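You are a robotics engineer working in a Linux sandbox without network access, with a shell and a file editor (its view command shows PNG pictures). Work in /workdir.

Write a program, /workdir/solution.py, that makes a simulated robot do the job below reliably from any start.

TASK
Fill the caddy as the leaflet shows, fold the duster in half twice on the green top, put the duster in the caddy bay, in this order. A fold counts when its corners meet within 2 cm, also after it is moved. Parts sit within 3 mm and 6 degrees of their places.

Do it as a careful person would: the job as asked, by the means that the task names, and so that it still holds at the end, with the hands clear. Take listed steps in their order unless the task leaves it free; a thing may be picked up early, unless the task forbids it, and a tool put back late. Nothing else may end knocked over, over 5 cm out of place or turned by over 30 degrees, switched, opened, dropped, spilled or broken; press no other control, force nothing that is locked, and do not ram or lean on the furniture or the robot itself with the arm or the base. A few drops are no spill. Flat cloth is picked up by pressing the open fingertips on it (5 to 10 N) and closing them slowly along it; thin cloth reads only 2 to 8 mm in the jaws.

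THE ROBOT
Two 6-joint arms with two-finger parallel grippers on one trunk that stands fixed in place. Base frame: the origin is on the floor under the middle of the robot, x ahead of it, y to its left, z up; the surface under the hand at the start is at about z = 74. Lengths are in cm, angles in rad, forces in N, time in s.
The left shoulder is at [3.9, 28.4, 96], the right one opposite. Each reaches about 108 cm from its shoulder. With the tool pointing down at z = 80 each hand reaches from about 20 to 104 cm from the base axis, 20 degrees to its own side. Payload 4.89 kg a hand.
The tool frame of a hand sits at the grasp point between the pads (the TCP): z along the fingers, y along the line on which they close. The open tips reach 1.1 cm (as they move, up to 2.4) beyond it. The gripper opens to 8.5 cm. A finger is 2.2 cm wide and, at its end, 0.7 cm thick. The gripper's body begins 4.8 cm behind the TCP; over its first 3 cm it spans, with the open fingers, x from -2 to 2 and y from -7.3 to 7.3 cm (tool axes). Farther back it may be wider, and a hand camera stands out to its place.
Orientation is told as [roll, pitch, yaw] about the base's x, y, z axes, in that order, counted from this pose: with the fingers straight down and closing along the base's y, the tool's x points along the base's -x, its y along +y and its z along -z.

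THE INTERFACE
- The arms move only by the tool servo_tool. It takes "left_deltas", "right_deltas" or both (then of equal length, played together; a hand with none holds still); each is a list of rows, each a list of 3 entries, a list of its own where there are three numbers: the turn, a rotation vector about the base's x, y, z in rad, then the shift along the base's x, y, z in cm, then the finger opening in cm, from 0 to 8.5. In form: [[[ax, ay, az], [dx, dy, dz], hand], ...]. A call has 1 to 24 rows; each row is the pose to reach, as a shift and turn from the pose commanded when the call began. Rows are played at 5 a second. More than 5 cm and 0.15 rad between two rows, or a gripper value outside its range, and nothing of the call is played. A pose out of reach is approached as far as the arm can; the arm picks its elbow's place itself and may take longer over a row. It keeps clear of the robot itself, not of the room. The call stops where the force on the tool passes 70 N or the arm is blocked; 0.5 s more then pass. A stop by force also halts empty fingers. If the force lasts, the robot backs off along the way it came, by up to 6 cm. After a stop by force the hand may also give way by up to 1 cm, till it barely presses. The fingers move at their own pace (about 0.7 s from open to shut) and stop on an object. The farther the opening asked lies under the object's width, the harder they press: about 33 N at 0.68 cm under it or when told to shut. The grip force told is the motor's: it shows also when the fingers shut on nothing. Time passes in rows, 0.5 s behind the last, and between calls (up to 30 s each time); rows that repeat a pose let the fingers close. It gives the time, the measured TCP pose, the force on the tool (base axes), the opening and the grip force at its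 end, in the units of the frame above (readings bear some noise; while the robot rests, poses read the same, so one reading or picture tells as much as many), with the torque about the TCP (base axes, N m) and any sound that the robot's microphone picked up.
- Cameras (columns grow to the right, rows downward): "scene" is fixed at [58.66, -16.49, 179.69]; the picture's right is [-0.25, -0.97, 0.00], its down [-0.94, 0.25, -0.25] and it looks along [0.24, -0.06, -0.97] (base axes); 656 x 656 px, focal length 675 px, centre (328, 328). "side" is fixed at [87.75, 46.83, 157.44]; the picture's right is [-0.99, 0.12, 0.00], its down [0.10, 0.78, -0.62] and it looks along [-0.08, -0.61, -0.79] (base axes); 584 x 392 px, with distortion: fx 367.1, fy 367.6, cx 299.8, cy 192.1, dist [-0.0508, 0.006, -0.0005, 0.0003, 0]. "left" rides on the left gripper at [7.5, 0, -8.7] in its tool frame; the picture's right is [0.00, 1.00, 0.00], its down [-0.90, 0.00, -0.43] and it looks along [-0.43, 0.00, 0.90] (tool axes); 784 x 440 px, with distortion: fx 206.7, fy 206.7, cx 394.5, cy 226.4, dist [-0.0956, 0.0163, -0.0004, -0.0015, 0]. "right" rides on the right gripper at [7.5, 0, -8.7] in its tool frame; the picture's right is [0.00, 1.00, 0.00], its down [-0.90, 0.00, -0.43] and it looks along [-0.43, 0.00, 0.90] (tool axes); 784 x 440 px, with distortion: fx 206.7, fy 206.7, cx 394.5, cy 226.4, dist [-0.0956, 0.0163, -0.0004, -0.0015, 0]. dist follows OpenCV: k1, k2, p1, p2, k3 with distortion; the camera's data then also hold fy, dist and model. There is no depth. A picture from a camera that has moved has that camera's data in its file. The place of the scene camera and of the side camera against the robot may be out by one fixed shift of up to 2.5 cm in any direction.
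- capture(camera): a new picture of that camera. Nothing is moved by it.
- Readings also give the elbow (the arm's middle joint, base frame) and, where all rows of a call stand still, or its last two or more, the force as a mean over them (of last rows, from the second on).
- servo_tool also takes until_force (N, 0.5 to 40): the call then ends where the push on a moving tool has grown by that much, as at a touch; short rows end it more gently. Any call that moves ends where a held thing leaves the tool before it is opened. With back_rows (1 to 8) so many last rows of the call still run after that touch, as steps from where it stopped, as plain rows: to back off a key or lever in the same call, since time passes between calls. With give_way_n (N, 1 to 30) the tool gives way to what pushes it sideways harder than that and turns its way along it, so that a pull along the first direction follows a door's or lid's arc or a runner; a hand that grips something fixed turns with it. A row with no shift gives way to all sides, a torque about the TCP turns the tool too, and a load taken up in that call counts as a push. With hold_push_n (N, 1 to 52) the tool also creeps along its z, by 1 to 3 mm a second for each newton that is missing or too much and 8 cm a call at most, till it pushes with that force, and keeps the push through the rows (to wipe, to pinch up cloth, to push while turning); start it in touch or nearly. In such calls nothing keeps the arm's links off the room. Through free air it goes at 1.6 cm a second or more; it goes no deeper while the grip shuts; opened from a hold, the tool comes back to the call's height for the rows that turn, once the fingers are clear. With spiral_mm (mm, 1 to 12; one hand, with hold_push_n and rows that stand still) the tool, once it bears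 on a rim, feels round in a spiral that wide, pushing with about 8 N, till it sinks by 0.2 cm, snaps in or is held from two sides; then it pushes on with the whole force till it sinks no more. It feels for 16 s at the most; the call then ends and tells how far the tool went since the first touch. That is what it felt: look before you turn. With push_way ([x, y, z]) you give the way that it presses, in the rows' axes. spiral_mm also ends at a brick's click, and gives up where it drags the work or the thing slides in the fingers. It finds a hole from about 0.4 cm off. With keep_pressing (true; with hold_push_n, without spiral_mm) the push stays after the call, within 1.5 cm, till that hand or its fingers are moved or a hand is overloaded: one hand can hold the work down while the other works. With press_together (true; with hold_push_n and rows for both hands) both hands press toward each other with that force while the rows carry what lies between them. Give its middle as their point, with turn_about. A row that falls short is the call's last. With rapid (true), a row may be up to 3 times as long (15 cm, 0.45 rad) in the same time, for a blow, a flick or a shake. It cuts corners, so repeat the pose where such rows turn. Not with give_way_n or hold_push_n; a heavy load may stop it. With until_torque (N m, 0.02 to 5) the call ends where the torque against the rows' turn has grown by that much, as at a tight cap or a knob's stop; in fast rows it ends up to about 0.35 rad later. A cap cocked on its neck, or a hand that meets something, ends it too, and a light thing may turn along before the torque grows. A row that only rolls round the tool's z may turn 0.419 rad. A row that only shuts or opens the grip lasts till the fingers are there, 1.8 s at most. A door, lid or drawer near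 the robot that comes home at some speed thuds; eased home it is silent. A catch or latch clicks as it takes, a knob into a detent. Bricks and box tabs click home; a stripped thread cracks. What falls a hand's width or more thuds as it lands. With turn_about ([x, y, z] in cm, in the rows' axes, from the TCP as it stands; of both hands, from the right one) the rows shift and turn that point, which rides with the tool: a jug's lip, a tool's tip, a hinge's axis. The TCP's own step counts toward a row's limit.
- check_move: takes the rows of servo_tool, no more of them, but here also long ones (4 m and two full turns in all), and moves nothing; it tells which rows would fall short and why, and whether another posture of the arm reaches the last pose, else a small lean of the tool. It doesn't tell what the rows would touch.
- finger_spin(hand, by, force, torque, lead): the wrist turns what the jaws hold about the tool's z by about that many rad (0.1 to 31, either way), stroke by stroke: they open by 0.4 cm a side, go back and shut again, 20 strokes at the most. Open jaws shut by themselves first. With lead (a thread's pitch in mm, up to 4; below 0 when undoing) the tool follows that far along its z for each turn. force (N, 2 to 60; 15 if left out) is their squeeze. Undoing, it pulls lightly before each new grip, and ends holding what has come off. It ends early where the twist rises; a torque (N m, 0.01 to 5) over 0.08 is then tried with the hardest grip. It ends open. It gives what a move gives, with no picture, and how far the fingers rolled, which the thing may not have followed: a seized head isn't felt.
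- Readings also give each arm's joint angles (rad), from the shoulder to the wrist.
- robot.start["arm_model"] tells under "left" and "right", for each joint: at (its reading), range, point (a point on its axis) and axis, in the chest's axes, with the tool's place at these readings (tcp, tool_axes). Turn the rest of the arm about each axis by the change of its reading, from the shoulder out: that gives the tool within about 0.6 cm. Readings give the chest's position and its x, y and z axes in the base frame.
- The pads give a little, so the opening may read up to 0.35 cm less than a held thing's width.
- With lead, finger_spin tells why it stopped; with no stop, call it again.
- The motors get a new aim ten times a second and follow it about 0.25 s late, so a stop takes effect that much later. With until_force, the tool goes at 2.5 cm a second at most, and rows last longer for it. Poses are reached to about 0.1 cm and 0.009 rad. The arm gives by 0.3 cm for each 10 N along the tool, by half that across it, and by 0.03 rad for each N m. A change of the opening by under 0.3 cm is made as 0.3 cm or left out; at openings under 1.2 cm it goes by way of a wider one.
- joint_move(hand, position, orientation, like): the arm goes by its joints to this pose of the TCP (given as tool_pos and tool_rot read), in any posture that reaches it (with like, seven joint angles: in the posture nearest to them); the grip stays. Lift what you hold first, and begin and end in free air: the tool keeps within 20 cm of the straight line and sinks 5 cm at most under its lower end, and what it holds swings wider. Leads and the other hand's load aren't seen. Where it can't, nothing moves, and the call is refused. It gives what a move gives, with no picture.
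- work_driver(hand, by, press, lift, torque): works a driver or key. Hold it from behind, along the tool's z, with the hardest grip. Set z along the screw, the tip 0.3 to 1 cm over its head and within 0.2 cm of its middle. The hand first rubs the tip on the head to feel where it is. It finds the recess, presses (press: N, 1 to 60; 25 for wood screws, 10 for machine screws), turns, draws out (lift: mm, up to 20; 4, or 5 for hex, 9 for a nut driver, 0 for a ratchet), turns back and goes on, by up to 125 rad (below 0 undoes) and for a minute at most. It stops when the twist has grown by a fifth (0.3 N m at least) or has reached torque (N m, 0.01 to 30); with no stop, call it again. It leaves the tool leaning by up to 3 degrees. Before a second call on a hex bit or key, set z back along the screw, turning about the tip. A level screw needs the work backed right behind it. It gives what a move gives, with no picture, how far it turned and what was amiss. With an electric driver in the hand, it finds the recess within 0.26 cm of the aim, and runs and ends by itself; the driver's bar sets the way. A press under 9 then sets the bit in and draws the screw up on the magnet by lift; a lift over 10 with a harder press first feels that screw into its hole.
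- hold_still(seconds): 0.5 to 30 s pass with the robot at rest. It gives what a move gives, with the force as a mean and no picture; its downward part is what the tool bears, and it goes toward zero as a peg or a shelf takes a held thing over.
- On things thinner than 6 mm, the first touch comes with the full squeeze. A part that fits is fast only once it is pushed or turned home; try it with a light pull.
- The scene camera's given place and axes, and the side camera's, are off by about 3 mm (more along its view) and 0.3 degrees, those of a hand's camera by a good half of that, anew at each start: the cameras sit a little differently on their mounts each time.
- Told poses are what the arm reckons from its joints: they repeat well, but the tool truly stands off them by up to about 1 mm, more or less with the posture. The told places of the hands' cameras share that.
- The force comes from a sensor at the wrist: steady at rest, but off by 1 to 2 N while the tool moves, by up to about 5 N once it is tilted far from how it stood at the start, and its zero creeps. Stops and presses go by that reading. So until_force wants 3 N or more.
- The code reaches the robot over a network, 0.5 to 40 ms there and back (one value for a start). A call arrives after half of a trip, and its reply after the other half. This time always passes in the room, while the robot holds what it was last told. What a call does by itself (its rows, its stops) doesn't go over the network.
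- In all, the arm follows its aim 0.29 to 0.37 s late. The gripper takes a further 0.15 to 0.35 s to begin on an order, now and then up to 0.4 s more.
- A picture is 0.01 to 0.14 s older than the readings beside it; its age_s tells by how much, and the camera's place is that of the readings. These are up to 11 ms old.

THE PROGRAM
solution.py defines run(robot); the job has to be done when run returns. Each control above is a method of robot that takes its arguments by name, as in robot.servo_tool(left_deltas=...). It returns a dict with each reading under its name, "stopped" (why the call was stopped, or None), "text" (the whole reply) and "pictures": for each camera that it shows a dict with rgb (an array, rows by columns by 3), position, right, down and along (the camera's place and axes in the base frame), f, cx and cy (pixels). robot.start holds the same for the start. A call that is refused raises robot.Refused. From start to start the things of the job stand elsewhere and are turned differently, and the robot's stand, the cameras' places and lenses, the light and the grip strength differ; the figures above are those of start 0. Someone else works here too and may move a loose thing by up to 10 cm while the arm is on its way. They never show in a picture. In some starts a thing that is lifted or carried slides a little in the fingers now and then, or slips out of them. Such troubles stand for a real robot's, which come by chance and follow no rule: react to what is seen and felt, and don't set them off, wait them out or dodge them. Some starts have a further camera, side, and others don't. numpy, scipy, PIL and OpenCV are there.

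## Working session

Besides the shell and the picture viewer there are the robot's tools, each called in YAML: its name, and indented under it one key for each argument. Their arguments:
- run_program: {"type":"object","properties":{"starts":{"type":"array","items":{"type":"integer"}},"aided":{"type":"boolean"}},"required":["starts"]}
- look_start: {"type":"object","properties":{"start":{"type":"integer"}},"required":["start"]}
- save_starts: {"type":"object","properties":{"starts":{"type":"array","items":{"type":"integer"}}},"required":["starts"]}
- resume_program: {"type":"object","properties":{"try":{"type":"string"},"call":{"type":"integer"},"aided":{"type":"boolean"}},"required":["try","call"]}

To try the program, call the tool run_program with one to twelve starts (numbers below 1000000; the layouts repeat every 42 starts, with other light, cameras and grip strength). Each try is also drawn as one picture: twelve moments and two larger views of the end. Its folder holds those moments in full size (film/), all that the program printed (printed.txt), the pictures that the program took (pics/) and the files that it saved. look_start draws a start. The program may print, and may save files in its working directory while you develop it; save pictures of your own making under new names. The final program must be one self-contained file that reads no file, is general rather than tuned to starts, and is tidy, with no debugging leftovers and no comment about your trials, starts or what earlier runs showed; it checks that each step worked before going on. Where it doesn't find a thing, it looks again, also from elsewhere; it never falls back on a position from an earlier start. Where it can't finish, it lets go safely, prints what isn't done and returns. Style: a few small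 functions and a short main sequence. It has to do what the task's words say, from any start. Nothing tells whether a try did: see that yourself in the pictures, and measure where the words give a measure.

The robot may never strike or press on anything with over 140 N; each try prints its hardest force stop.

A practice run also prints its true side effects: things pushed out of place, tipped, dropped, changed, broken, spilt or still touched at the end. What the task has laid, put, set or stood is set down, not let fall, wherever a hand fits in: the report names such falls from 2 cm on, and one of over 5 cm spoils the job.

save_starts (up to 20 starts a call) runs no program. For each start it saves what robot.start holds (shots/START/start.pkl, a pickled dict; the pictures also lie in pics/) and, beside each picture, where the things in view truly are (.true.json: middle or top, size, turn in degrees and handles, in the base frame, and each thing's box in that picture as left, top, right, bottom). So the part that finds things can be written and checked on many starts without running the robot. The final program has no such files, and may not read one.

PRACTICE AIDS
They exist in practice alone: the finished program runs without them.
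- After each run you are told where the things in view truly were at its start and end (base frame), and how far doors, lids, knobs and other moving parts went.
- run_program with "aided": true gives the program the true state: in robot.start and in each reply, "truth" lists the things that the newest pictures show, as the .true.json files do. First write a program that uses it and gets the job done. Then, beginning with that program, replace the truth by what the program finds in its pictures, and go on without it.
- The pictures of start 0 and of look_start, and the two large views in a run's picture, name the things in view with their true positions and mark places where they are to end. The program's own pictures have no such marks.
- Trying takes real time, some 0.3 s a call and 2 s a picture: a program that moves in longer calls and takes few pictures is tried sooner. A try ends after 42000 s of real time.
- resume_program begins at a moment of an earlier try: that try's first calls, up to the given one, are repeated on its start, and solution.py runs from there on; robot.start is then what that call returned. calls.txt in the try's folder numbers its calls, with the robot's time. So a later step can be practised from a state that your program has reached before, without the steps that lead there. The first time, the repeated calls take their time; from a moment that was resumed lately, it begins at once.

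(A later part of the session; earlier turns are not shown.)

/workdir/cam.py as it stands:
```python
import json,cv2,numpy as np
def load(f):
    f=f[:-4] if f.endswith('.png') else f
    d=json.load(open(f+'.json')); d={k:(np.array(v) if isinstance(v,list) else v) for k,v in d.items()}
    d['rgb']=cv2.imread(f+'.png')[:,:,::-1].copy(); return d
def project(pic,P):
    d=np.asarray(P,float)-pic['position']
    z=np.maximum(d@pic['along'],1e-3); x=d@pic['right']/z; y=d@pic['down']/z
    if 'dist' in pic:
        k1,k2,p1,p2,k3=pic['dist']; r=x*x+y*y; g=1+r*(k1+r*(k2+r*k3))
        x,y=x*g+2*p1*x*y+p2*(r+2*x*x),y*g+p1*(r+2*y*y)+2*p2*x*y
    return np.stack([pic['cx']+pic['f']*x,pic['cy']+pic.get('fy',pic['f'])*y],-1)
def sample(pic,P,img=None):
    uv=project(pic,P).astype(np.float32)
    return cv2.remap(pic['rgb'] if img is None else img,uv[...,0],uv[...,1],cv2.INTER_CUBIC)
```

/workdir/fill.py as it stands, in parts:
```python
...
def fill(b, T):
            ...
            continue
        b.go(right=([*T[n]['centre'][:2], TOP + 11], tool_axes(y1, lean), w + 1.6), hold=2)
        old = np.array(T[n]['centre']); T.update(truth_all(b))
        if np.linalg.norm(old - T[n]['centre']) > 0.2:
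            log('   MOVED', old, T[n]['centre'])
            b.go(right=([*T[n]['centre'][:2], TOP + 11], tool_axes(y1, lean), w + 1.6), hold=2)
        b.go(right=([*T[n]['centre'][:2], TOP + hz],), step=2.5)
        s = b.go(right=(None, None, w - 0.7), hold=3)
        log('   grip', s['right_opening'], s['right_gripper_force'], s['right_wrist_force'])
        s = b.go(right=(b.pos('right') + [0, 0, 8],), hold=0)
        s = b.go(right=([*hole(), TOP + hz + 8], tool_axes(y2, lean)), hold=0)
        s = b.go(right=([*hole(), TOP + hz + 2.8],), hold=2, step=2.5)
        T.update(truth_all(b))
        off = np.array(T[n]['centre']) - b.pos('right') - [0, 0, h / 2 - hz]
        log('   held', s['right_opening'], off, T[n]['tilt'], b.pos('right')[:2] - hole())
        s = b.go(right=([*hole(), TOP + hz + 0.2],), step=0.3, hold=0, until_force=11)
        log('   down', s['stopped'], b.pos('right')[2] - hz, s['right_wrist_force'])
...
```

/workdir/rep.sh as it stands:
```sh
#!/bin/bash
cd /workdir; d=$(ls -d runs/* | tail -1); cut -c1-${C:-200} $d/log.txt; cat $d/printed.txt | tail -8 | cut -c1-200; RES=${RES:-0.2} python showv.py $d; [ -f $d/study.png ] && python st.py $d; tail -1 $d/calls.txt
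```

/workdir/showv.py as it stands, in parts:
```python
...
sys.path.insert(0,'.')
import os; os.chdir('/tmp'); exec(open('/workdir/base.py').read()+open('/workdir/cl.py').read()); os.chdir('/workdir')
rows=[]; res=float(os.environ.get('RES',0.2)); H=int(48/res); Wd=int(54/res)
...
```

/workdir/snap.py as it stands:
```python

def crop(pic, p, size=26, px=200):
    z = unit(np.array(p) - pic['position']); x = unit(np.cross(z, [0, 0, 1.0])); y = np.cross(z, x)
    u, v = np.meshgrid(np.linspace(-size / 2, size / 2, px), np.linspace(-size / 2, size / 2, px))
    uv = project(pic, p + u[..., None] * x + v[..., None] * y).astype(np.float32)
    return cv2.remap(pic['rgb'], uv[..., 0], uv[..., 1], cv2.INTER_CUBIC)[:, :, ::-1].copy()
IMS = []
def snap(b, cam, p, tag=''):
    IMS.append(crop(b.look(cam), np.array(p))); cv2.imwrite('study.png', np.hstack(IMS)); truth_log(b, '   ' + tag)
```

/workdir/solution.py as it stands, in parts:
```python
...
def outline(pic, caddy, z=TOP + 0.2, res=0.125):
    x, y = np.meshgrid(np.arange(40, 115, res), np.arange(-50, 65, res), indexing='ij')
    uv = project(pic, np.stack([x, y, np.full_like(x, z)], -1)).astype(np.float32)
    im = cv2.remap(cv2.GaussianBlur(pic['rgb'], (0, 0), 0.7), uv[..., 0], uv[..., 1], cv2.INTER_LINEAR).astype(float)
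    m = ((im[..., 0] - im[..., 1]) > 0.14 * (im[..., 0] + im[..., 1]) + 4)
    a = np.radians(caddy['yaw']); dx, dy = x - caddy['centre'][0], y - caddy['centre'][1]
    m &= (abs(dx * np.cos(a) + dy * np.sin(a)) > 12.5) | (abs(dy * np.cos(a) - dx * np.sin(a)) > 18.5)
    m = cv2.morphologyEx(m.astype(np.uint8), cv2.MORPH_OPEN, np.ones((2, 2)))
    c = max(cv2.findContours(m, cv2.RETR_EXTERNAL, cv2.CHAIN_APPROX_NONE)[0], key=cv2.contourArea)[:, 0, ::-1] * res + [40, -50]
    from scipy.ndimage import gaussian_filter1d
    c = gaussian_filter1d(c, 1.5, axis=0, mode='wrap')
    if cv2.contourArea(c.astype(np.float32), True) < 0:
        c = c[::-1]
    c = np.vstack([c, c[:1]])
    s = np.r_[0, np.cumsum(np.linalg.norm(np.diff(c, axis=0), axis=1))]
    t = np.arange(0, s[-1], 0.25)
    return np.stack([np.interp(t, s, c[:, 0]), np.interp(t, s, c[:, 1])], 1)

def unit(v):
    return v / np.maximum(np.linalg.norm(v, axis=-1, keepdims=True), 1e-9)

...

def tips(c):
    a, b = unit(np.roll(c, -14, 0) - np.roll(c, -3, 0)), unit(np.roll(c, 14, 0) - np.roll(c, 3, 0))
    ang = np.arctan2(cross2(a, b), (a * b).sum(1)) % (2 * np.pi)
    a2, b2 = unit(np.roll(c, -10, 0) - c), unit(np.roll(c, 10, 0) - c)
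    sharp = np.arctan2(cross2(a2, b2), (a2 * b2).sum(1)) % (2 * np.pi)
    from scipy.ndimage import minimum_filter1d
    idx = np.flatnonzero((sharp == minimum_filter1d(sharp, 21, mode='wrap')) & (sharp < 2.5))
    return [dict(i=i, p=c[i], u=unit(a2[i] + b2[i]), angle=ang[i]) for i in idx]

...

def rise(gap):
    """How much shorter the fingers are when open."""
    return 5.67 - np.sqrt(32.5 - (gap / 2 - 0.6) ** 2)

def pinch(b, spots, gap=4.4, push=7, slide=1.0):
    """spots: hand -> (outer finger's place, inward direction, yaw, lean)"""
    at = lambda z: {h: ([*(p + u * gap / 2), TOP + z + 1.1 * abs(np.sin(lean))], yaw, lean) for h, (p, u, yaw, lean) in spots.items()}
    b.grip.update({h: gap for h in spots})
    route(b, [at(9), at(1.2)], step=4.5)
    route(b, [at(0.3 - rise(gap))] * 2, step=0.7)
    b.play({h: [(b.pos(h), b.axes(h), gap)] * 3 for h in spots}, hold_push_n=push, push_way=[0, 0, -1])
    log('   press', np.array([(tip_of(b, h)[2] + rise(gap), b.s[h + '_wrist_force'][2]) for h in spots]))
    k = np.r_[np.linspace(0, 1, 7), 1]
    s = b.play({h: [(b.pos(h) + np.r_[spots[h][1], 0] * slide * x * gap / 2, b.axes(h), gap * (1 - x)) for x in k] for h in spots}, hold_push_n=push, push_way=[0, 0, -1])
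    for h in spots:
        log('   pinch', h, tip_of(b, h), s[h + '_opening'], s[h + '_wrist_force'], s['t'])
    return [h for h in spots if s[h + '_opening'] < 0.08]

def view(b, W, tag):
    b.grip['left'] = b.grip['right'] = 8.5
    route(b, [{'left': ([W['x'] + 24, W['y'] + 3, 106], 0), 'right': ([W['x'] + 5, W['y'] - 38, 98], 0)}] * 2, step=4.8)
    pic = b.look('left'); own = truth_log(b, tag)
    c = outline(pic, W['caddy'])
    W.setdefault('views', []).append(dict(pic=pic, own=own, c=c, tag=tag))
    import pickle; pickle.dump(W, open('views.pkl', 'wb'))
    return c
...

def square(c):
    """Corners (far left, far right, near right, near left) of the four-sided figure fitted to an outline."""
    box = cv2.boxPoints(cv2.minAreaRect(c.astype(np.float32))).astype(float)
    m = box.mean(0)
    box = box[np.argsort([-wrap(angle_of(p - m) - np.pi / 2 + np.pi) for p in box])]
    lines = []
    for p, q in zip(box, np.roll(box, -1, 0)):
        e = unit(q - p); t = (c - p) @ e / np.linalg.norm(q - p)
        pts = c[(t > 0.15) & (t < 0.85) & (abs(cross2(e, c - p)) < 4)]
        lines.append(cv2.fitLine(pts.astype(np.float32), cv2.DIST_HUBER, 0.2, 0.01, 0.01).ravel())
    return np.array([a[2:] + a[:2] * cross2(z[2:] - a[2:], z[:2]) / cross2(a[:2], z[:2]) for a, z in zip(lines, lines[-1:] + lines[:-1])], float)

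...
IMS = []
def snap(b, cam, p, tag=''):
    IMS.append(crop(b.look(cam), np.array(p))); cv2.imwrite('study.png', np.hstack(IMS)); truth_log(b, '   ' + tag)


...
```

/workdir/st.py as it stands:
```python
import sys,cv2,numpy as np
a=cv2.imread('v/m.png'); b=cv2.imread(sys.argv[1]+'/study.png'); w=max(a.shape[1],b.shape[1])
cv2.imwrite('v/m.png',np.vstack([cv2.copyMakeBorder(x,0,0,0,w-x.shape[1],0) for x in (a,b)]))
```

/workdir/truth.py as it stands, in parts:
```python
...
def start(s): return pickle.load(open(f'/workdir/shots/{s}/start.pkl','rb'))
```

View /workdir/v/m.png

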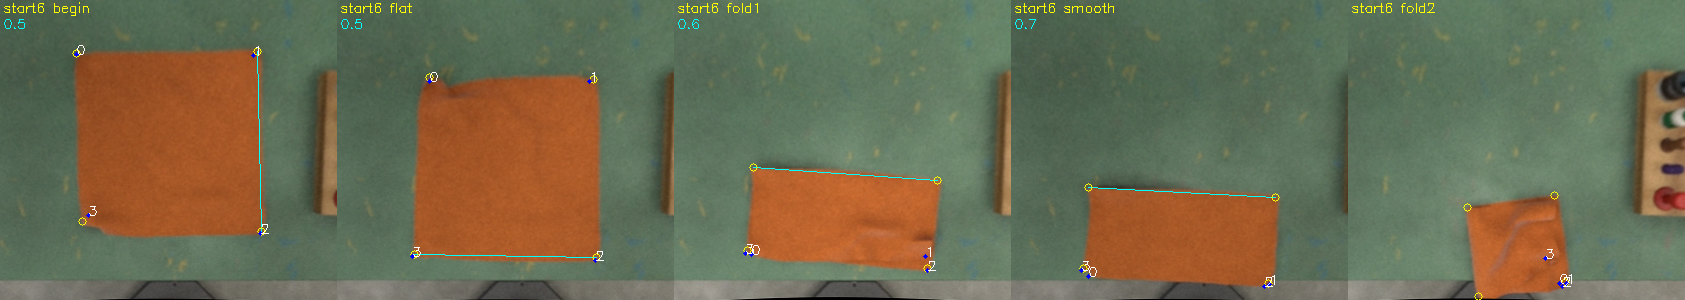

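```bash
cd /workdir; mkdir -p old; cp base.py cl.py fill.py old/; grep capture runs/017_start6/calls.txt | tail -7 | head -3
cat > arms.py <<'E'
import cv2
import numpy as np
from scipy.ndimage import gaussian_filter1d, minimum_filter1d
from scipy.spatial.transform import Rotation as Rot

HANDS = ('left', 'right')
SIGN = {'left': 1, 'right': -1}
BASES = {'left': np.array([6.0, 42.0, 96.0]), 'right': np.array([6.0, -42.0, 96.0])}
DOWN = np.diag([-1.0, 1.0, -1.0])
FINGER = 2.35       # shut fingertips beyond the TCP
TOP = 74.0

LOG = open('log.txt', 'w')
def log(*a):
    print(*[np.round(x, 2).tolist() if isinstance(x, (np.ndarray, float)) else x for x in a], file=LOG, flush=True)


def unit(v):
    return v / np.maximum(np.linalg.norm(v, axis=-1, keepdims=True), 1e-9)


def cross2(a, b):
    return a[..., 0] * b[..., 1] - a[..., 1] * b[..., 0]


def angle_of(v):
    return np.arctan2(v[1], v[0])


def toward(angle):
    return np.array([np.cos(angle), np.sin(angle)])


def turned(v, angle):
    return np.asarray(v) @ [toward(angle), toward(angle + np.pi / 2)]


def wrap(angle):
    return (angle + np.pi) % (2 * np.pi) - np.pi


def pose(xy, height, yaw=0.0, tilt=(0.0, 0.0)):
    """A hand's pose: its fingertips' place, its roll about the fingers, and the way and angle that they lean."""
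    return np.r_[xy, TOP + height, yaw, tilt].astype(float)


def tool_of(q):
    """TCP and tool axes of a pose."""
    axes = (Rot.from_rotvec([q[5], -q[4], 0]) * Rot.from_euler('z', q[3])).as_matrix() @ DOWN
    return q[:3] - FINGER * axes[:, 2], axes


def heading(hand, p):
    """Direction of the plane that the arm swings in to reach p."""
    v = p[:2] - BASES[hand][:2]
    return angle_of(v) + SIGN[hand] * np.arcsin(min(1, 13.3 / np.linalg.norm(v)))


def in_reach(hand, q):
    tcp, axes = tool_of(q)
    wrist = tcp - 24.2 * axes[:, 2]
    way = toward(heading(hand, wrist))
    wrist = wrist - 10 * unit(np.cross(axes[:, 2], [-way[1], way[0], 0])) - BASES[hand]
    return np.hypot(wrist[:2] @ way, wrist[2]) < 80


def within_reach(hand, q):
    """The pose, leaning outward as far as the arm needs."""
    step = np.r_[0, 0, 0, 0, 0.02 * toward(heading(hand, q))]
    return next((q + k * step for k in range(60) if in_reach(hand, q + k * step)), q)


class Arms:
    def __init__(self, robot):
        self.robot, self.state = robot, robot.start
        self.grip = {hand: min(8.5, self.opening(hand)) for hand in HANDS}
        self.truth = robot.start.get('truth')

    def opening(self, hand):
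        return self.state[hand + '_opening']

    def at(self, hand):
        axes = Rot.from_euler('xyz', self.state[hand + '_tool_rot']).as_matrix() @ DOWN
        along = axes[:, 2]
        q = np.r_[self.state[hand + '_tool_pos'] + FINGER * along, 0, unit(along[:2]) * np.arccos(min(1, -along[2]))]
        twist = (tool_of(q)[1] @ DOWN).T @ axes @ DOWN
        ahead = heading(hand, q)
        q[3] = ahead + wrap(angle_of(twist[:, 0]) - ahead)
        return q

    def play(self, rows, **options):
        """Plays rows of {hand: (pose, opening)}; tells whether they ran to their end."""
        origin = {hand: self.at(hand) for hand in rows[0]}
        for first in range(0, len(rows), 24):
            deltas = {}
            for hand in origin:
                p0, r0 = tool_of(origin[hand])
                deltas[hand + '_deltas'] = []
                for row in rows[first:first + 24]:
                    origin[hand], self.grip[hand] = row[hand]
                    p, r = tool_of(origin[hand])
                    deltas[hand + '_deltas'].append([Rot.from_matrix(r @ r0.T).as_rotvec().tolist(), (p - p0).tolist(), float(self.grip[hand])])
            self.state = self.robot.servo_tool(**deltas, **options)
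            if self.state['stopped']:
                'as was asked' in self.state['stopped'] or log('   stopped', self.state['stopped'][:110])
                return False
        for h in origin:
            if np.linalg.norm(origin[h][:3] - self.at(h)[:3]) > 1.0:
                log('   SHORT', h, origin[h], self.at(h), [l[:200] for l in self.state['text'].split('\n') if not l.startswith(('left', 'right', 'chest', 't:'))])
        return True

    def move(self, *waypoints, step=4.5, grip=None, **options):
        """Moves through waypoints of {hand: pose} in straight lines."""
        last = {hand: self.at(hand) for hand in waypoints[0]}
        rows = []
        for point in waypoints:
            point = {hand: within_reach(hand, q) for hand, q in point.items()}
            spans = [(np.linalg.norm(q[:3] - last[hand][:3]), np.linalg.norm(q[3:] - last[hand][3:])) for hand, q in point.items()]
            count = int(max(max(shift / step, turn / 0.135) for shift, turn in spans)) + 1
            rows += [{hand: (last[hand] + (q - last[hand]) * k / count, self.grip[hand] if grip is None else grip)
                      for hand, q in point.items()} for k in range(1, count + 1)]
            last = point
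        return self.play(rows, **options)

    def shift(self, hands, by, **options):
        return self.move({hand: self.at(hand) + np.r_[by, 0, 0, 0] for hand in hands}, **options)

    def set_grip(self, hands, opening, rows=2, **options):
        return self.play([{hand: (self.at(hand), opening) for hand in hands}] * rows, **options)

    def look(self, camera):
        s = self.robot.capture(camera=camera)
        self.truth = s.get('truth', self.truth)
        return s['pictures'][camera]

    def thing(self, name):
        return next((t for t in self.truth if t['name'] == name), None)

E
python - <<'E'
s=open('old/cl.py').read()
vis=s[:s.index("def unit")]+s[s.index("def tips"):s.index("SIGN =")]+s[s.index("def square"):]
vis=vis.replace("    from scipy.ndimage import gaussian_filter1d\n","").replace("    from scipy.ndimage import minimum_filter1d\n","")
open('cvis.py','w').write(vis+'''
def corner_of(quad, k):
    quad = quad[:, :2]
    return quad[k], unit(unit(quad[(k + 1) % 4] - quad[k]) + unit(quad[k - 1] - quad[k]))

def truth_log(b, tag):
    d = b.truth and b.thing('duster')
    if d: log(tag, 't', b.state['t'], np.array(d['own_corners']), 'open', d['lies_open'])
    return d and np.array(d['own_corners'])

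def view(b, W, tag):
    b.move(*[{'left': pose([W['x'] + 20, W['y'] + 3], 32), 'right': pose([W['x'] + 5, W['y'] - 38], 24)}] * 2, grip=8.5)
    pic = b.look('left'); own = truth_log(b, tag)
    c = outline(pic, W['caddy'])
    W.setdefault('views', []).append(dict(pic=pic, own=own, c=c, tag=tag))
    import pickle; pickle.dump(W, open('views.pkl', 'wb'))
    return c
''')
s=open('showv.py').read().replace("open('/workdir/base.py').read()+open('/workdir/cl.py').read()","open('/workdir/arms.py').read()+open('/workdir/cvis.py').read()")
open('showv.py','w').write(s)
E
cat > cl.py <<'E'

OVERHANG = 2.8
BITE = 0.5      # fingertips short of the table's edge
LEAN = 1.2

def slide(b, W, spots):
    """spots: hand -> (from, to); presses on the cloth and slides it along the table."""
    def at(k, z):
        return {h: pose(p[k], z, heading(h, p[0])) for h, p in spots.items()}
    b.move(at(0, 9), at(0, 1.5), grip=0.0)
    b.move(at(0, 0.3), at(0, 0.3), step=0.7)
    press = dict(hold_push_n=4, push_way=[0, 0, -1])
    b.set_grip(spots, 0.0, 3, **press)
    b.move(*[{h: b.at(h) + np.r_[p[1] - p[0], 0, 0, 0, 0] for h, p in spots.items()}] * 2, step=1.0, **press)
    b.shift(spots, [0, 0, 7])

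def edge_pose(W, y, yaw, out=0.0, height=0.6):
    return pose([W['x'] - BITE - out, y], height, yaw, (LEAN, 0))

def take_at_edge(b, W, spots):
    """spots: hand -> (y, yaw)"""
    at = lambda out, z: {h: edge_pose(W, y, yaw, out, z) for h, (y, yaw) in spots.items()}
    b.move(at(5, 12), at(4, -0.5), grip=5.0)
    b.move(at(0.2, -0.5), at(0, 0.6), at(0, 0.6), step=1.5)
    b.play([{h: (q, g) for h, q in at(0, 0.6).items()} for g in (3, 1.5, 0, 0)])
    for h in spots:
        log('   took', h, b.at(h), b.opening(h), b.state[h + '_wrist_force'], b.state[h + '_gripper_force'])

def leave_at_edge(b, hands):
    b.set_grip(hands, 1.6, 3)
    b.shift(hands, [-5, 0, 1.0], step=1.5)
    b.shift(hands, [0, 0, 14])

def first_fold(b, W, q):
    side = np.linalg.norm(q[3] - q[2]); x, y = W['x'], W['y']
    near = {'left': 3, 'right': 2}; spots = {}
    for h, k in near.items():
        p, u = corner_of(q, k)
        spots[h] = (p + 7 * u, np.array([x - OVERHANG, y + SIGN[h] * side / 2]) + 7 * unit(np.array([1, -SIGN[h]])))
    slide(b, W, spots)
    q = square(view(b, W, 'slid')); log(q)
    take_at_edge(b, W, {h: (q[k][1] - SIGN[h] * 1.6, -SIGN[h] * np.pi / 2) for h, k in near.items()})
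    depth = {h: x - BITE - q[k][0] for h, k in near.items()}
    span = (q[3][1] - q[2][1]) / 2 - 1.6
    snap(b, 'left', b.at('left')[:3], 'took')
    at = lambda dx, z, lean: {h: pose([x + dx, y + SIGN[h] * span], z, -SIGN[h] * np.pi / 2, (lean, 0)) for h in HANDS}
    free = side - np.mean(list(depth.values()))
    far = free - OVERHANG
    b.move(at(3, 10, 0.8), at(8, 24, 0.2), at(6, 31, 0), at(-5, 31, 0), at(-5, 20, 0), at(11, 12, -0.2), at(far - 3, 4, -0.4), at(far - 0.3, 2.5, -0.4), step=3)
    mid = side / 2 - OVERHANG; r = far - mid
    arc = lambda t, lean: at(mid + r * np.cos(t), 1.5 + 0.8 * r * np.sin(t), lean)
    b.move(arc(0.5, -0.3), arc(1.0, -0.1), arc(1.57, 0), arc(1.57, 0), step=3)
    IMS.append(cv2.resize(b.look('left')['rgb'][:, :, ::-1], (356, 200))); own = truth_log(b, '   mid')
    low = sorted([p for p in own if p[2] < 77], key=lambda p: -p[1])
    goal = {h: pose([p[0] + depth[h], p[1] - SIGN[h] * 1.6], 0.9, -SIGN[h] * np.pi / 2, (LEAN, 0)) for h, p in zip(HANDS, low)}
    b.move(arc(2.1, 0.5), arc(2.6, 0.9), goal, goal, step=3)
    snap(b, 'left', b.at('left')[:3], 'down')
    leave_at_edge(b, HANDS)

def second_fold(b, W, q):
    h = 'right'; a, z = q[2], q[3]
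    take_at_edge(b, W, {h: (a[1] + 1.6, np.pi / 2)})
    depth = W['x'] - BITE - a[0]
    A, B = b.at(h), pose([z[0] + depth, z[1] - 1.6], 1.0, -np.pi / 2, (LEAN, 0))
    r = (B[1] - A[1]) / 2
    path = [{h: A + (B - A) * np.r_[[(1 - np.cos(t)) / 2] * 3, t / np.pi, 0, 0] + [0, 0, 0.8 * r * np.sin(t), 0, 0, 0]} for t in np.linspace(0, np.pi, 13)[1:]]
    b.move(*path[:6], step=3); snap(b, 'left', b.at(h)[:3] + [6, 0, -4], 'top')
    b.move(*path[6:], path[-1], step=3); snap(b, 'left', b.at(h)[:3] + [6, -4, 0], 'down')
    leave_at_edge(b, [h])
E
cat > exp.py <<'E'

def run(robot):
    b = Arms(robot)
    W = dict(x=52.0, y=8.8, caddy=dict(centre=[72.4, -32.6], yaw=178))
    q = square(view(b, W, 'begin'))
    first_fold(b, W, q)
    q = square(view(b, W, 'fold1')); log(q)
    b.move({'left': pose([W['x'] + 12, W['y'] + 32], 18, -1.5)})
    second_fold(b, W, q)
    q = square(view(b, W, 'fold2')); log(q)
E
cat arms.py cvis.py cl.py snap.py exp.py > solution.py
```

```text
174 313.5 s capture
186 339.0 s capture
193 354.4 s capture
```

resume_program:
  try: "017_start6"
  call: 186
  aided: true

```text
start 6: the program crashed; ended at 356 s after 12 calls; force stops 0; side effects: none; picture: runs/018_start6/film.png
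truly, at the start (base frame, cm): caddy middle [72.4, -32.6, 75.1], turned 178.0 degrees; cyan ink pot middle [84.9, 3.5, 76.1], turned -32.0 degrees; magenta ink pot middle [75.4, -8.6, 76.1], turned 79.0 degrees; yellow ink pot middle [61.7, 8.7, 76.1], turned -135.0 degrees; black ink pot middle [57.2, -2.5, 76.1], turned 173.0 degrees; stand magnifier middle [70.8, 2.4, 76.4], turned -96.0 degrees; dropper bottle middle [92.8, -16.3, 77.5], turned -34.0 degrees; small dabber middle [69.3, 13.7, 76.6], turned -75.0 degrees; round proof stamp middle [84.5, 11.2, 76.5], turned -95.0 degrees; marking crayon middle [88.4, -3.8, 76.3], turned -116.0 degrees; duster middle [69.0, 43.5, 75.9], its own corners [[72.8, 42.4, 74.1], [76.6, 39.2, 76.4], [66.3, 50.0, 74.1], [68.5, 53.0, 74.1]], 23% lying open; green top top [87.0, 10.0, 74.0], turned -90.0 degrees; caddy bay top [72.1, -38.7, 74.8], turned 178.0 degrees
truly, at the end (base frame, cm): caddy middle [72.4, -32.6, 75.1], turned 178.0 degrees; cyan ink pot middle [80.5, -25.7, 76.9], turned -28.0 degrees; magenta ink pot middle [75.3, -25.5, 76.9], turned 79.0 degrees; yellow ink pot middle [70.0, -25.3, 76.9], turned -135.0 degrees; black ink pot middle [64.8, -25.1, 76.9], turned 173.0 degrees; stand magnifier middle [81.2, -19.4, 77.2], turned -96.0 degrees; dropper bottle middle [76.4, -19.3, 78.3], turned -34.0 degrees; small dabber middle [72.6, -19.1, 77.4], turned -75.0 degrees; round proof stamp middle [64.5, -18.8, 77.3], turned -95.0 degrees; marking crayon middle [68.9, -19.0, 77.1], turned -116.0 degrees; duster middle [64.0, 8.9, 74.1], its own corners [[78.5, 22.7, 75.0], [77.9, -4.6, 75.8], [49.4, -5.6, 73.7], [50.0, 23.7, 72.7]], 99% lying open; green top top [87.0, 10.0, 74.0], turned -90.0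 degrees; caddy bay top [72.1, -38.7, 74.8], turned 178.0 degrees
Traceback (most recent call last):
  File "solution.py", line 306, in run
    first_fold(b, W, q)
    ~~~~~~~~~~^^^^^^^^^
  File "solution.py", line 263, in first_fold
    take_at_edge(b, W, {h: (q[k][1] - SIGN[h] * 1.6, -SIGN[h] * np.pi / 2) for h, k in near.items()})
    ~~~~~~~~~~~~^^^^^^^^^^^^^^^^^^^^^^^^^^^^^^^^^^^^^^^^^^^^^^^^^^^^^^^^^^^^^^^^^^^^^^^^^^^^^^^^^^^^^
  File "solution.py", line 246, in take_at_edge
    b.play([{h: (q, g) for h, q in at(0, 0.6).items()} for g in (3, 1.5, 0, 0)])
    ~~~~~~^^^^^^^^^^^^^^^^^^^^^^^^^^^^^^^^^^^^^^^^^^^^^^^^^^^^^^^^^^^^^^^^^^^^^^
  File "solution.py", line 103, in play
    self.state = self.robot.servo_tool(**deltas, **options)
                 ~~~~~~~~~~~~~~~~~~~~~^^^^^^^^^^^^^^^^^^^^^
Refused: row 1 steps farther than a row can; nothing moved
```

```bash
cd /workdir; RES=0.16 C=330 ./rep.sh
```

```text
begin t 340.2 [[82.9, 21.7, 76.2], [82.9, -4.0, 75.8], [54.4, -5.0, 74.6], [54.9, 24.4, 74.1]] open 0.97
slid t 351.3 [[78.5, 22.7, 75.0], [77.9, -4.6, 75.8], [49.4, -5.6, 73.7], [50.0, 23.7, 72.7]] open 0.99
[[78.74, 23.48], [79.07, -5.87], [49.54, -5.88], [50.87, 23.51]]
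   SHORT left [47.5, 21.91, 73.5, -1.57, 1.2, 0.0] [46.53, 21.85, 85.2, -1.57, 1.2, 0.0] []
   SHORT right [47.5, -4.28, 73.5, 1.57, 1.2, 0.0] [46.68, -4.23, 84.68, 1.57, 1.2, 0.0] []
   SHORT left [51.5, 21.91, 74.6, -1.57, 1.2, 0.0] [46.58, 21.9, 85.09, -1.57, 1.2, 0.0] []
   SHORT right [51.5, -4.28, 74.6, 1.57, 1.2, 0.0] [46.7, -4.22, 84.66, 1.57, 1.2, 0.0] []
    self.state = self.robot.servo_tool(**deltas, **options)
                 ~~~~~~~~~~~~~~~~~~~~~^^^^^^^^^^^^^^^^^^^^^
           ~~~~~~~~~~~~^^
Refused: row 1 steps farther than a row can; nothing moved
197 356.2 s servo_tool
```

View /workdir/v/m.png

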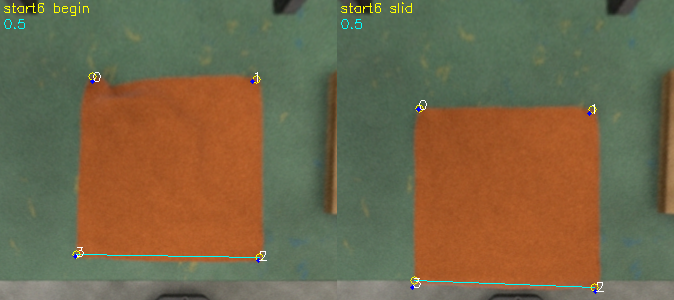

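```bash
cd /workdir; cat > exp.py <<'E'

def run(robot):
    b = Arms(robot)
    shown = set()
    def check(h, qs):
        p0, r0 = tool_of(b.at(h))
        rows = [[Rot.from_matrix(tool_of(q)[1] @ r0.T).as_rotvec().tolist(), (tool_of(q)[0] - p0).tolist(), 4.0] for q in qs]
        s = robot.check_move(**{h + '_deltas': rows})
        return s['text']
    b.move({'left': pose([52, 50], 25), 'right': pose([52, -50], 25)})
    for h, yaw in (('left', -1.57), ('right', 1.57)):
      for x in (48, 51.5, 56.5):
        for y in (35, 22, 8, -5, -20):
            out = []
            for lean in (0.5, 0.65, 0.8, 0.95, 1.1, 1.25):
                t = check(h, [pose([x, y * SIGN[h]], 14, yaw, (lean * .6, 0)), pose([x, y * SIGN[h]], 0, yaw, (lean, 0))])
                key = ''.join(c for c in t if not c.isdigit())[:60]
                if key not in shown:
                    shown.add(key); print(t[:420])
                out.append('x' if 'short' in t and 'row 2' in t.lower() else '.')
            log(h, x, y * SIGN[h], ''.join(out))
E
cat arms.py exp.py > solution.py
```

```text
(no output)
```

run_program:
  starts: [6]

```text
start 6: the program ran to its end; ended at 5 s after 181 calls; force stops 0; side effects: none; picture: runs/019_start6/film.png
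truly, at the start (base frame, cm): caddy middle [72.4, -32.6, 75.1], turned 178.0 degrees; cyan ink pot middle [84.9, 3.5, 76.1], turned -32.0 degrees; magenta ink pot middle [75.4, -8.6, 76.1], turned 79.0 degrees; yellow ink pot middle [61.7, 8.7, 76.1], turned -135.0 degrees; black ink pot middle [57.2, -2.5, 76.1], turned 173.0 degrees; stand magnifier middle [70.8, 2.4, 76.4], turned -96.0 degrees; dropper bottle middle [92.8, -16.3, 77.5], turned -34.0 degrees; small dabber middle [69.3, 13.7, 76.6], turned -75.0 degrees; round proof stamp middle [84.5, 11.2, 76.5], turned -95.0 degrees; marking crayon middle [88.4, -3.8, 76.3], turned -116.0 degrees; duster middle [69.0, 43.5, 75.9], its own corners [[72.8, 42.4, 74.1], [76.6, 39.2, 76.4], [66.3, 50.0, 74.1], [68.5, 53.0, 74.1]], 23% lying open; green top top [87.0, 10.0, 74.0], turned -90.0 degrees; caddy bay top [72.1, -38.7, 74.8], turned 178.0 degrees
truly, at the end (base frame, cm): caddy middle [72.4, -32.6, 75.1], turned 178.0 degrees; cyan ink pot middle [84.9, 3.5, 76.1], turned -32.0 degrees; magenta ink pot middle [75.4, -8.6, 76.1], turned 79.0 degrees; yellow ink pot middle [61.7, 8.7, 76.1], turned -135.0 degrees; black ink pot middle [57.2, -2.5, 76.1], turned 173.0 degrees; stand magnifier middle [70.8, 2.4, 76.4], turned -96.0 degrees; dropper bottle middle [92.8, -16.3, 77.5], turned -34.0 degrees; small dabber middle [69.3, 13.7, 76.6], turned -75.0 degrees; round proof stamp middle [84.5, 11.2, 76.5], turned -95.0 degrees; marking crayon middle [88.4, -3.8, 76.3], turned -116.0 degrees; duster middle [69.0, 43.5, 75.9], its own corners [[72.8, 42.4, 74.1], [76.6, 39.2, 76.4], [66.3, 50.0, 74.1], [68.5, 53.0, 74.1]], 23% lying open; green top top [87.0, 10.0, 74.0], turned -90.0 degrees; caddy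 bay top [72.1, -38.7, 74.8], turned 178.0 degrees
every row is in reach
left hand would fall short: row 2 (row 2: the arm would meet the robot's body; short by 3.8 cm and 0.087 rad; no clear posture reaches the last pose from here; it does with the tool turned by [0.0, 0.262, 0.0] rad about the base axes)
left hand would fall short: row 1, 2 (row 1: the arm would meet the robot's body; short by 0.8 cm and 0.07 rad; another posture of the arm reaches the last pose)
left hand would fall short: row 2 (row 2: joint 4 at its end (1 is at the shoulder); short by 2.2 cm and 0.07 rad; another posture of the arm reaches the last pose)
right hand would fall short: row 2 (row 2: the arm would meet the robot's body; short by 3.8 cm and 0.087 rad; no clear posture reaches the last pose from here; it does with the tool turned by [0.0, -0.262, 0.0] rad about the base axes)
right hand would fall short: row 1, 2 (row 1: the arm would meet the robot's body; short by 0.8 cm and 0.07 rad; another posture of the arm reaches the last pose)
right hand would fall short: row 2 (row 2: joint 4 at its end (1 is at the shoulder); short by 2.2 cm and 0.07 rad; another posture of the arm reaches the last pose)
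```

```bash
cd /workdir; d=$(ls -d runs/* | tail -1); cat $d/printed.txt | head -12; cat $d/log.txt | paste - - - - -
```

```text
every row is in reach
left hand would fall short: row 2 (row 2: the arm would meet the robot's body; short by 3.8 cm and 0.087 rad; no clear posture reaches the last pose from here; it does with the tool turned by [0.0, 0.262, 0.0] rad about the base axes)
left hand would fall short: row 1, 2 (row 1: the arm would meet the robot's body; short by 0.8 cm and 0.07 rad; another posture of the arm reaches the last pose)
left hand would fall short: row 2 (row 2: joint 4 at its end (1 is at the shoulder); short by 2.2 cm and 0.07 rad; another posture of the arm reaches the last pose)
right hand would fall short: row 2 (row 2: the arm would meet the robot's body; short by 3.8 cm and 0.087 rad; no clear posture reaches the last pose from here; it does with the tool turned by [0.0, -0.262, 0.0] rad about the base axes)
right hand would fall short: row 1, 2 (row 1: the arm would meet the robot's body; short by 0.8 cm and 0.07 rad; another posture of the arm reaches the last pose)
right hand would fall short: row 2 (row 2: joint 4 at its end (1 is at the shoulder); short by 2.2 cm and 0.07 rad; another posture of the arm reaches the last pose)
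left 48 35 ..xxx.	left 48 22 ...xxx	left 48 8 ...xxx	left 48 -5 ....xx	left 48 -20 ....xx
left 51.5 35 ...xxx	left 51.5 22 .....x	left 51.5 8 ......	left 51.5 -5 ......	left 51.5 -20 ......
left 56.5 35 .....x	left 56.5 22 ......	left 56.5 8 ......	left 56.5 -5 ......	left 56.5 -20 ......
right 48 -35 ..xxx.	right 48 -22 ...xxx	right 48 -8 ...xxx	right 48 5 ....xx	right 48 20 ....xx
right 51.5 -35 ...xxx	right 51.5 -22 .....x	right 51.5 -8 ......	right 51.5 5 ......	right 51.5 20 ......
right 56.5 -35 .....x	right 56.5 -22 ......	right 56.5 -8 ......	right 56.5 5 ......	right 56.5 20 ......
```

```bash
cd /workdir; grep capture runs/018_start6/calls.txt | tail -1; python - <<'E'
s=open('cl.py').read()
a=s.index("def edge_pose"); b=s.index("def first_fold")
s=s[:a]+'''def rise(gap):
    """How much shorter the fingers are when open."""
    return 5.67 - np.sqrt(32.5 - (gap / 2 - 0.6) ** 2)

def lower_finger(xy, height, yaw, gap):
    """Row that puts the lower fingertip of a forward-leaning hand at a place."""
    across, along = np.array([np.cos(LEAN), 0, np.sin(LEAN)]), np.array([np.sin(LEAN), 0, -np.cos(LEAN)])
    return pose(xy, height, yaw, (LEAN, 0)) + np.r_[across * gap / 2 + along * rise(gap), 0, 0, 0], gap

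def take_at_edge(b, W, spots):
    """spots: hand -> (y, yaw)"""
    row = lambda out, z, gap: {h: lower_finger([W['x'] - BITE - out, y], z, yaw, gap) for h, (y, yaw) in spots.items()}
    at = lambda *a: {h: v[0] for h, v in row(*a).items()}
    b.move(at(2, 10, 7), at(3.8, 3, 7), grip=7.0)
    b.move(at(3.8, -3, 7), at(0.3, -3.3, 7), at(0.3, -3.3, 7), at(0.2, 0.2, 7), step=1.2)
    b.play([row(0, 0.4, g) for g in (6, 5, 4, 3, 2, 1, 0, 0)])
    for h in spots:
        log('   took', h, b.at(h), b.opening(h), b.state[h + '_wrist_force'], b.state[h + '_gripper_force'])

def leave_at_edge(b, hands):
    b.set_grip(hands, 1.4, 3)
    b.shift(hands, [-3.2, 0, 1.0], step=1.2)
    b.shift(hands, [0, 0, 14])

'''+s[b:]
s=s.replace("LEAN = 1.2","LEAN = 0.85")
a=s.index("    near = {'left': 3"); b=s.index("    q = square(view(b, W, 'slid'))")
s=s[:a]+"    near = {'left': 3, 'right': 2}; side = 29.3\n"+s[s.index("    take_at_edge(b, W, {h: (q[k][1]"):]
s=s.replace("depth = {h: x - BITE - q[k][0] for h, k in near.items()}","depth = {h: 2.1 for h in near}")
s=s.replace("    snap(b, 'left', b.at('left')[:3], 'took')","    snap(b, 'right', b.at('right')[:3], 'took')")
s=s.replace("pose([p[0] + depth[h], p[1]","pose([x - np.hypot(x - p[0], p[2] - 74.1) + depth[h], p[1]")
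s=s.replace("depth = W['x'] - BITE - a[0]","depth = W['x'] - BITE - z[0]")
open('cl.py','w').write(s)
E
cat > exp.py <<'E'

def run(robot):
    b = Arms(robot)
    W = dict(x=52.0, y=8.8, caddy=dict(centre=[72.4, -32.6], yaw=178))
    q = square(view(b, W, 'begin'))
    first_fold(b, W, q)
    q = square(view(b, W, 'fold1')); log(q)
    b.move({'left': pose([W['x'] + 12, W['y'] + 32], 18, -1.5)})
    second_fold(b, W, q)
    q = square(view(b, W, 'fold2')); log(q)
E
cat arms.py cvis.py cl.py snap.py exp.py > solution.py
```

```text
195 351.3 s capture
```

resume_program:
  try: "018_start6"
  call: 195
  aided: true

```text
start 6: the program ran to its end; ended at 414 s after 30 calls; force stops 0; side effects: proof cloth on the floor; picture: runs/020_start6/film.png
truly, at the start (base frame, cm): caddy middle [72.4, -32.6, 75.1], turned 178.0 degrees; cyan ink pot middle [84.9, 3.5, 76.1], turned -32.0 degrees; magenta ink pot middle [75.4, -8.6, 76.1], turned 79.0 degrees; yellow ink pot middle [61.7, 8.7, 76.1], turned -135.0 degrees; black ink pot middle [57.2, -2.5, 76.1], turned 173.0 degrees; stand magnifier middle [70.8, 2.4, 76.4], turned -96.0 degrees; dropper bottle middle [92.8, -16.3, 77.5], turned -34.0 degrees; small dabber middle [69.3, 13.7, 76.6], turned -75.0 degrees; round proof stamp middle [84.5, 11.2, 76.5], turned -95.0 degrees; marking crayon middle [88.4, -3.8, 76.3], turned -116.0 degrees; duster middle [69.0, 43.5, 75.9], its own corners [[72.8, 42.4, 74.1], [76.6, 39.2, 76.4], [66.3, 50.0, 74.1], [68.5, 53.0, 74.1]], 23% lying open; green top top [87.0, 10.0, 74.0], turned -90.0 degrees; caddy bay top [72.1, -38.7, 74.8], turned 178.0 degrees
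truly, at the end (base frame, cm): caddy middle [72.4, -32.6, 75.1], turned 178.0 degrees; cyan ink pot middle [80.5, -25.7, 76.9], turned -28.0 degrees; magenta ink pot middle [75.3, -25.5, 76.9], turned 79.0 degrees; yellow ink pot middle [70.0, -25.3, 76.9], turned -135.0 degrees; black ink pot middle [64.8, -25.1, 76.9], turned 173.0 degrees; stand magnifier middle [81.2, -19.4, 77.2], turned -96.0 degrees; dropper bottle middle [76.4, -19.3, 78.3], turned -34.0 degrees; small dabber middle [72.6, -19.1, 77.4], turned -75.0 degrees; round proof stamp middle [64.5, -18.8, 77.3], turned -95.0 degrees; marking crayon middle [68.9, -19.0, 77.1], turned -116.0 degrees; duster middle [45.9, 17.2, 1.7], its own corners [[45.9, 7.1, 0.1], [39.8, 20.1, 0.1], [43.5, 26.1, 2.2], [47.6, 30.2, 0.1]], 22% lying open; green top top [87.0, 10.0, 74.0], turned -90.0 degrees; caddy bay top [72.1, -38.7, 74.8], turned 178.0 degrees
```

```bash
cd /workdir; RES=0.16 C=200 ./rep.sh
```

```text
begin t 352.4 [[78.5, 22.7, 75.0], [77.9, -4.6, 75.8], [49.4, -5.6, 73.7], [50.0, 23.7, 72.7]] open 0.99
   took left [51.76, 21.95, 74.73, -1.57, 0.87, 0.0] 0.17 [-0.9, -2.8, 4.8] 43.8
   took right [51.8, -4.23, 74.67, 1.57, 0.86, 0.0] 0.24 [-0.6, -0.2, 5.4] 11.3
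   took t 361.9 [[78.3, 22.8, 74.9], [77.7, -4.7, 75.8], [49.9, -5.0, 76.3], [49.9, 23.2, 76.4]] open 0.99
   mid t 373.1 [[50.2, 23.0, 74.1], [50.2, -5.5, 73.9], [63.9, -5.2, 88.1], [63.8, 23.1, 88.2]] open 0.56
   down t 375.8 [[51.2, 23.2, 74.1], [51.2, -5.6, 74.1], [50.4, -4.7, 76.7], [50.3, 22.7, 76.7]] open 0.5
fold1 t 385.0 [[50.3, 23.3, 74.1], [50.2, -5.8, 73.9], [48.5, -5.5, 73.7], [49.3, 23.3, 72.7]] open 0.51
[[63.21, 23.72], [62.96, -6.45], [48.62, -5.81], [49.24, 23.22]]
   took right [51.71, -4.23, 74.58, 1.57, 0.86, 0.0] 0.24 [-1.3, -0.4, 1.5] 43.9
   top t 400.8 [[50.3, 23.5, 74.1], [49.8, 8.7, 85.1], [48.4, 8.7, 86.5], [49.3, 23.5, 72.6]] open 0.31
   down t 404.1 [[49.9, 25.5, 73.6], [50.6, 22.8, 76.2], [49.0, 23.0, 77.4], [49.2, 25.5, 72.0]] open 0.21
fold2 t 414.1 [[45.9, 7.1, 0.1], [39.8, 20.1, 0.1], [43.5, 26.1, 2.2], [47.6, 30.2, 0.1]] open 0.22
[[113.18, -35.79], [113.18, -35.79], [108.1, -34.02], [108.1, -34.02]]
225 414.1 s capture
```

View /workdir/v/m.png

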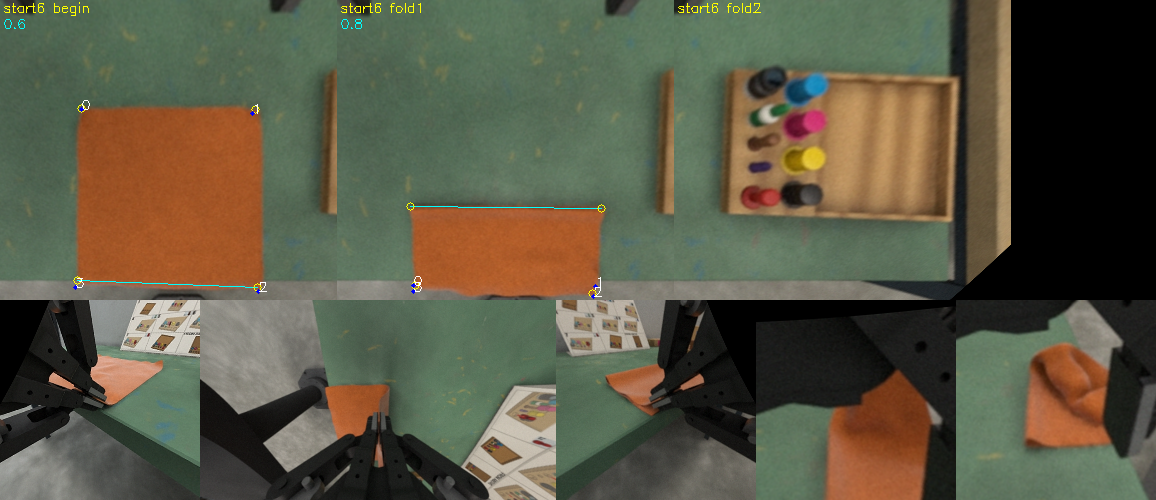

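```bash
cd /workdir; python - <<'E'
s=open('cl.py').read()
a=s.index("def first_fold")
s=s[:a]+'''def first_fold(b, W, q):
    x, y = W['x'], W['y']; side = 29.3; depth = 2.2
    near = {'left': 3, 'right': 2}
    take_at_edge(b, W, {h: (q[k][1] - SIGN[h] * 1.6, -SIGN[h] * np.pi / 2) for h, k in near.items()})
    span = (q[3][1] - q[2][1]) / 2 - 1.6
    at = lambda dx, z, lean: {h: pose([x + dx, y + SIGN[h] * span], z, -SIGN[h] * np.pi / 2, (lean, 0)) for h in HANDS}
    margin = 3.0
    far = side - depth + margin
    b.move(at(3, 10, 0.8), at(8, 24, 0.2), at(6, 31, 0), at(-5, 31, 0), at(-5, 20, 0), at(11, 12, -0.2), at(far - 4, 5, -0.3), at(far - 0.5, 3, -0.3), step=3)
    mid = side / 2 + margin; r = far - mid
    arc = lambda t, lean: at(mid + r * np.cos(t), 1.0 + 0.88 * r * np.sin(t), lean)
    b.move(arc(0.6, -0.3), arc(1.1, -0.1), arc(1.57, 0), arc(1.57, 0), step=3)
    b.look('left'); own = truth_log(b, '   mid')
    low = sorted([p for p in own if p[2] < 77], key=lambda p: -p[1])
    goal = {h: pose([p[0] + depth, p[1] - SIGN[h] * 1.6], 1.0, -SIGN[h] * np.pi / 2, (0.75, 0)) for h, p in zip(HANDS, low)}
    b.move(arc(2.0, 0.3), arc(2.4, 0.55), arc(2.8, 0.75), goal, goal, step=3)
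    b.look('left'); truth_log(b, '   down')
    b.set_grip(HANDS, 1.4, 3)
    b.move(*[{h: b.at(h) + [0, SIGN[h] * dy, dz, 0, 0, 0] for h in HANDS} for dy, dz in ((3.5, 0), (5, 4))], step=1.2)
    b.shift(HANDS, [0, 0, 10])

PRESS = dict(push_way=[0, 0, -1])

def pinch(b, spots, gap=4.4, push=7):
    """spots: hand -> (outer finger's place, inward direction, yaw, tilt)"""
    at = lambda z: {h: pose(p + u * gap / 2, z + 1.1 * np.sin(np.linalg.norm(tilt)), yaw, tilt) for h, (p, u, yaw, tilt) in spots.items()}
    b.move(at(9), at(1.2), grip=gap)
    b.move(*[at(0.3 - rise(gap))] * 2, step=0.7)
    b.set_grip(spots, gap, 3, hold_push_n=push, **PRESS)
    b.play([{h: (b.at(h) + np.r_[spots[h][1] * k * gap / 2, 0, 0, 0, 0], gap * (1 - k)) for h in spots} for k in np.r_[np.linspace(0, 1, 7), 1]], hold_push_n=push, **PRESS)
    for h in spots:
        log('   pinch', h, b.at(h), b.opening(h), b.state[h + '_wrist_force'], b.state['t'])
    return [h for h in spots if b.opening(h) < 0.08]

def second_fold(b, W, q, gap=4.4):
    h = 'right'
    p, g = (q[1] + q[2]) / 2, (q[0] + q[3]) / 2; u = unit(g - p)
    yaw = angle_of(u) - np.pi / 2
    pinch(b, {h: (p - 0.3 * u, u, yaw, (0, 0))}, gap)
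    snap(b, 'left', b.at(h)[:3], 'pinched')
    A, B = b.at(h), pose(g - u * (gap - 0.3), 1.3, yaw, -0.8 * u)
    r = np.linalg.norm(B[:2] - A[:2]) / 2
    path = [{h: A + (B - A) * np.r_[[(1 - np.cos(t)) / 2] * 3, [t / np.pi] * 3] + [0, 0, 0.9 * r * np.sin(t), 0, 0, 0]} for t in np.linspace(0, np.pi, 13)[1:]]
    b.move(*path[:6], step=3); snap(b, 'left', b.at(h)[:3] + [0, 0, -4], 'top')
    b.move(*path[6:], path[-1], step=3); snap(b, 'left', b.at(h)[:3], 'down')
    b.set_grip([h], 1.8, 3)
    b.shift([h], [*(u * 4), 3], step=1.2); b.shift([h], [0, 0, 10])
    snap(b, 'left', B[:3], 'free')
'''
open('cl.py','w').write(s)
E
cat > exp.py <<'E'

def run(robot):
    b = Arms(robot)
    W = dict(x=52.0, y=8.8, caddy=dict(centre=[72.4, -32.6], yaw=178))
    q = square(view(b, W, 'begin'))
    first_fold(b, W, q)
    q = square(view(b, W, 'fold1')); log(q)
    b.move({'left': pose([W['x'] + 30, W['y'] + 17], 9, -2.6, (-0.4, -0.1))})
    second_fold(b, W, q)
    q = square(view(b, W, 'fold2')); log(q)
E
cat arms.py cvis.py cl.py snap.py exp.py > solution.py
```

```text
(no output)
```

resume_program:
  try: "018_start6"
  call: 195
  aided: true

```text
start 6: the program ran to its end; ended at 409 s after 32 calls; force stops 0; side effects: none; picture: runs/021_start6/film.png
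truly, at the start (base frame, cm): caddy middle [72.4, -32.6, 75.1], turned 178.0 degrees; cyan ink pot middle [84.9, 3.5, 76.1], turned -32.0 degrees; magenta ink pot middle [75.4, -8.6, 76.1], turned 79.0 degrees; yellow ink pot middle [61.7, 8.7, 76.1], turned -135.0 degrees; black ink pot middle [57.2, -2.5, 76.1], turned 173.0 degrees; stand magnifier middle [70.8, 2.4, 76.4], turned -96.0 degrees; dropper bottle middle [92.8, -16.3, 77.5], turned -34.0 degrees; small dabber middle [69.3, 13.7, 76.6], turned -75.0 degrees; round proof stamp middle [84.5, 11.2, 76.5], turned -95.0 degrees; marking crayon middle [88.4, -3.8, 76.3], turned -116.0 degrees; duster middle [69.0, 43.5, 75.9], its own corners [[72.8, 42.4, 74.1], [76.6, 39.2, 76.4], [66.3, 50.0, 74.1], [68.5, 53.0, 74.1]], 23% lying open; green top top [87.0, 10.0, 74.0], turned -90.0 degrees; caddy bay top [72.1, -38.7, 74.8], turned 178.0 degrees
truly, at the end (base frame, cm): caddy middle [72.4, -32.6, 75.1], turned 178.0 degrees; cyan ink pot middle [80.5, -25.7, 76.9], turned -28.0 degrees; magenta ink pot middle [75.3, -25.5, 76.9], turned 79.0 degrees; yellow ink pot middle [70.0, -25.3, 76.9], turned -135.0 degrees; black ink pot middle [64.8, -25.1, 76.9], turned 173.0 degrees; stand magnifier middle [81.2, -19.4, 77.2], turned -96.0 degrees; dropper bottle middle [76.4, -19.3, 78.3], turned -34.0 degrees; small dabber middle [72.6, -19.1, 77.4], turned -75.0 degrees; round proof stamp middle [64.5, -18.8, 77.3], turned -95.0 degrees; marking crayon middle [68.9, -19.0, 77.1], turned -116.0 degrees; duster middle [62.4, 15.3, 74.8], its own corners [[56.6, 23.7, 74.1], [58.5, 19.7, 75.5], [56.7, 22.9, 74.7], [54.7, 23.2, 74.1]], 28% lying open; green top top [87.0, 10.0, 74.0], turned -90.0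 degrees; caddy bay top [72.1, -38.7, 74.8], turned 178.0 degrees
```

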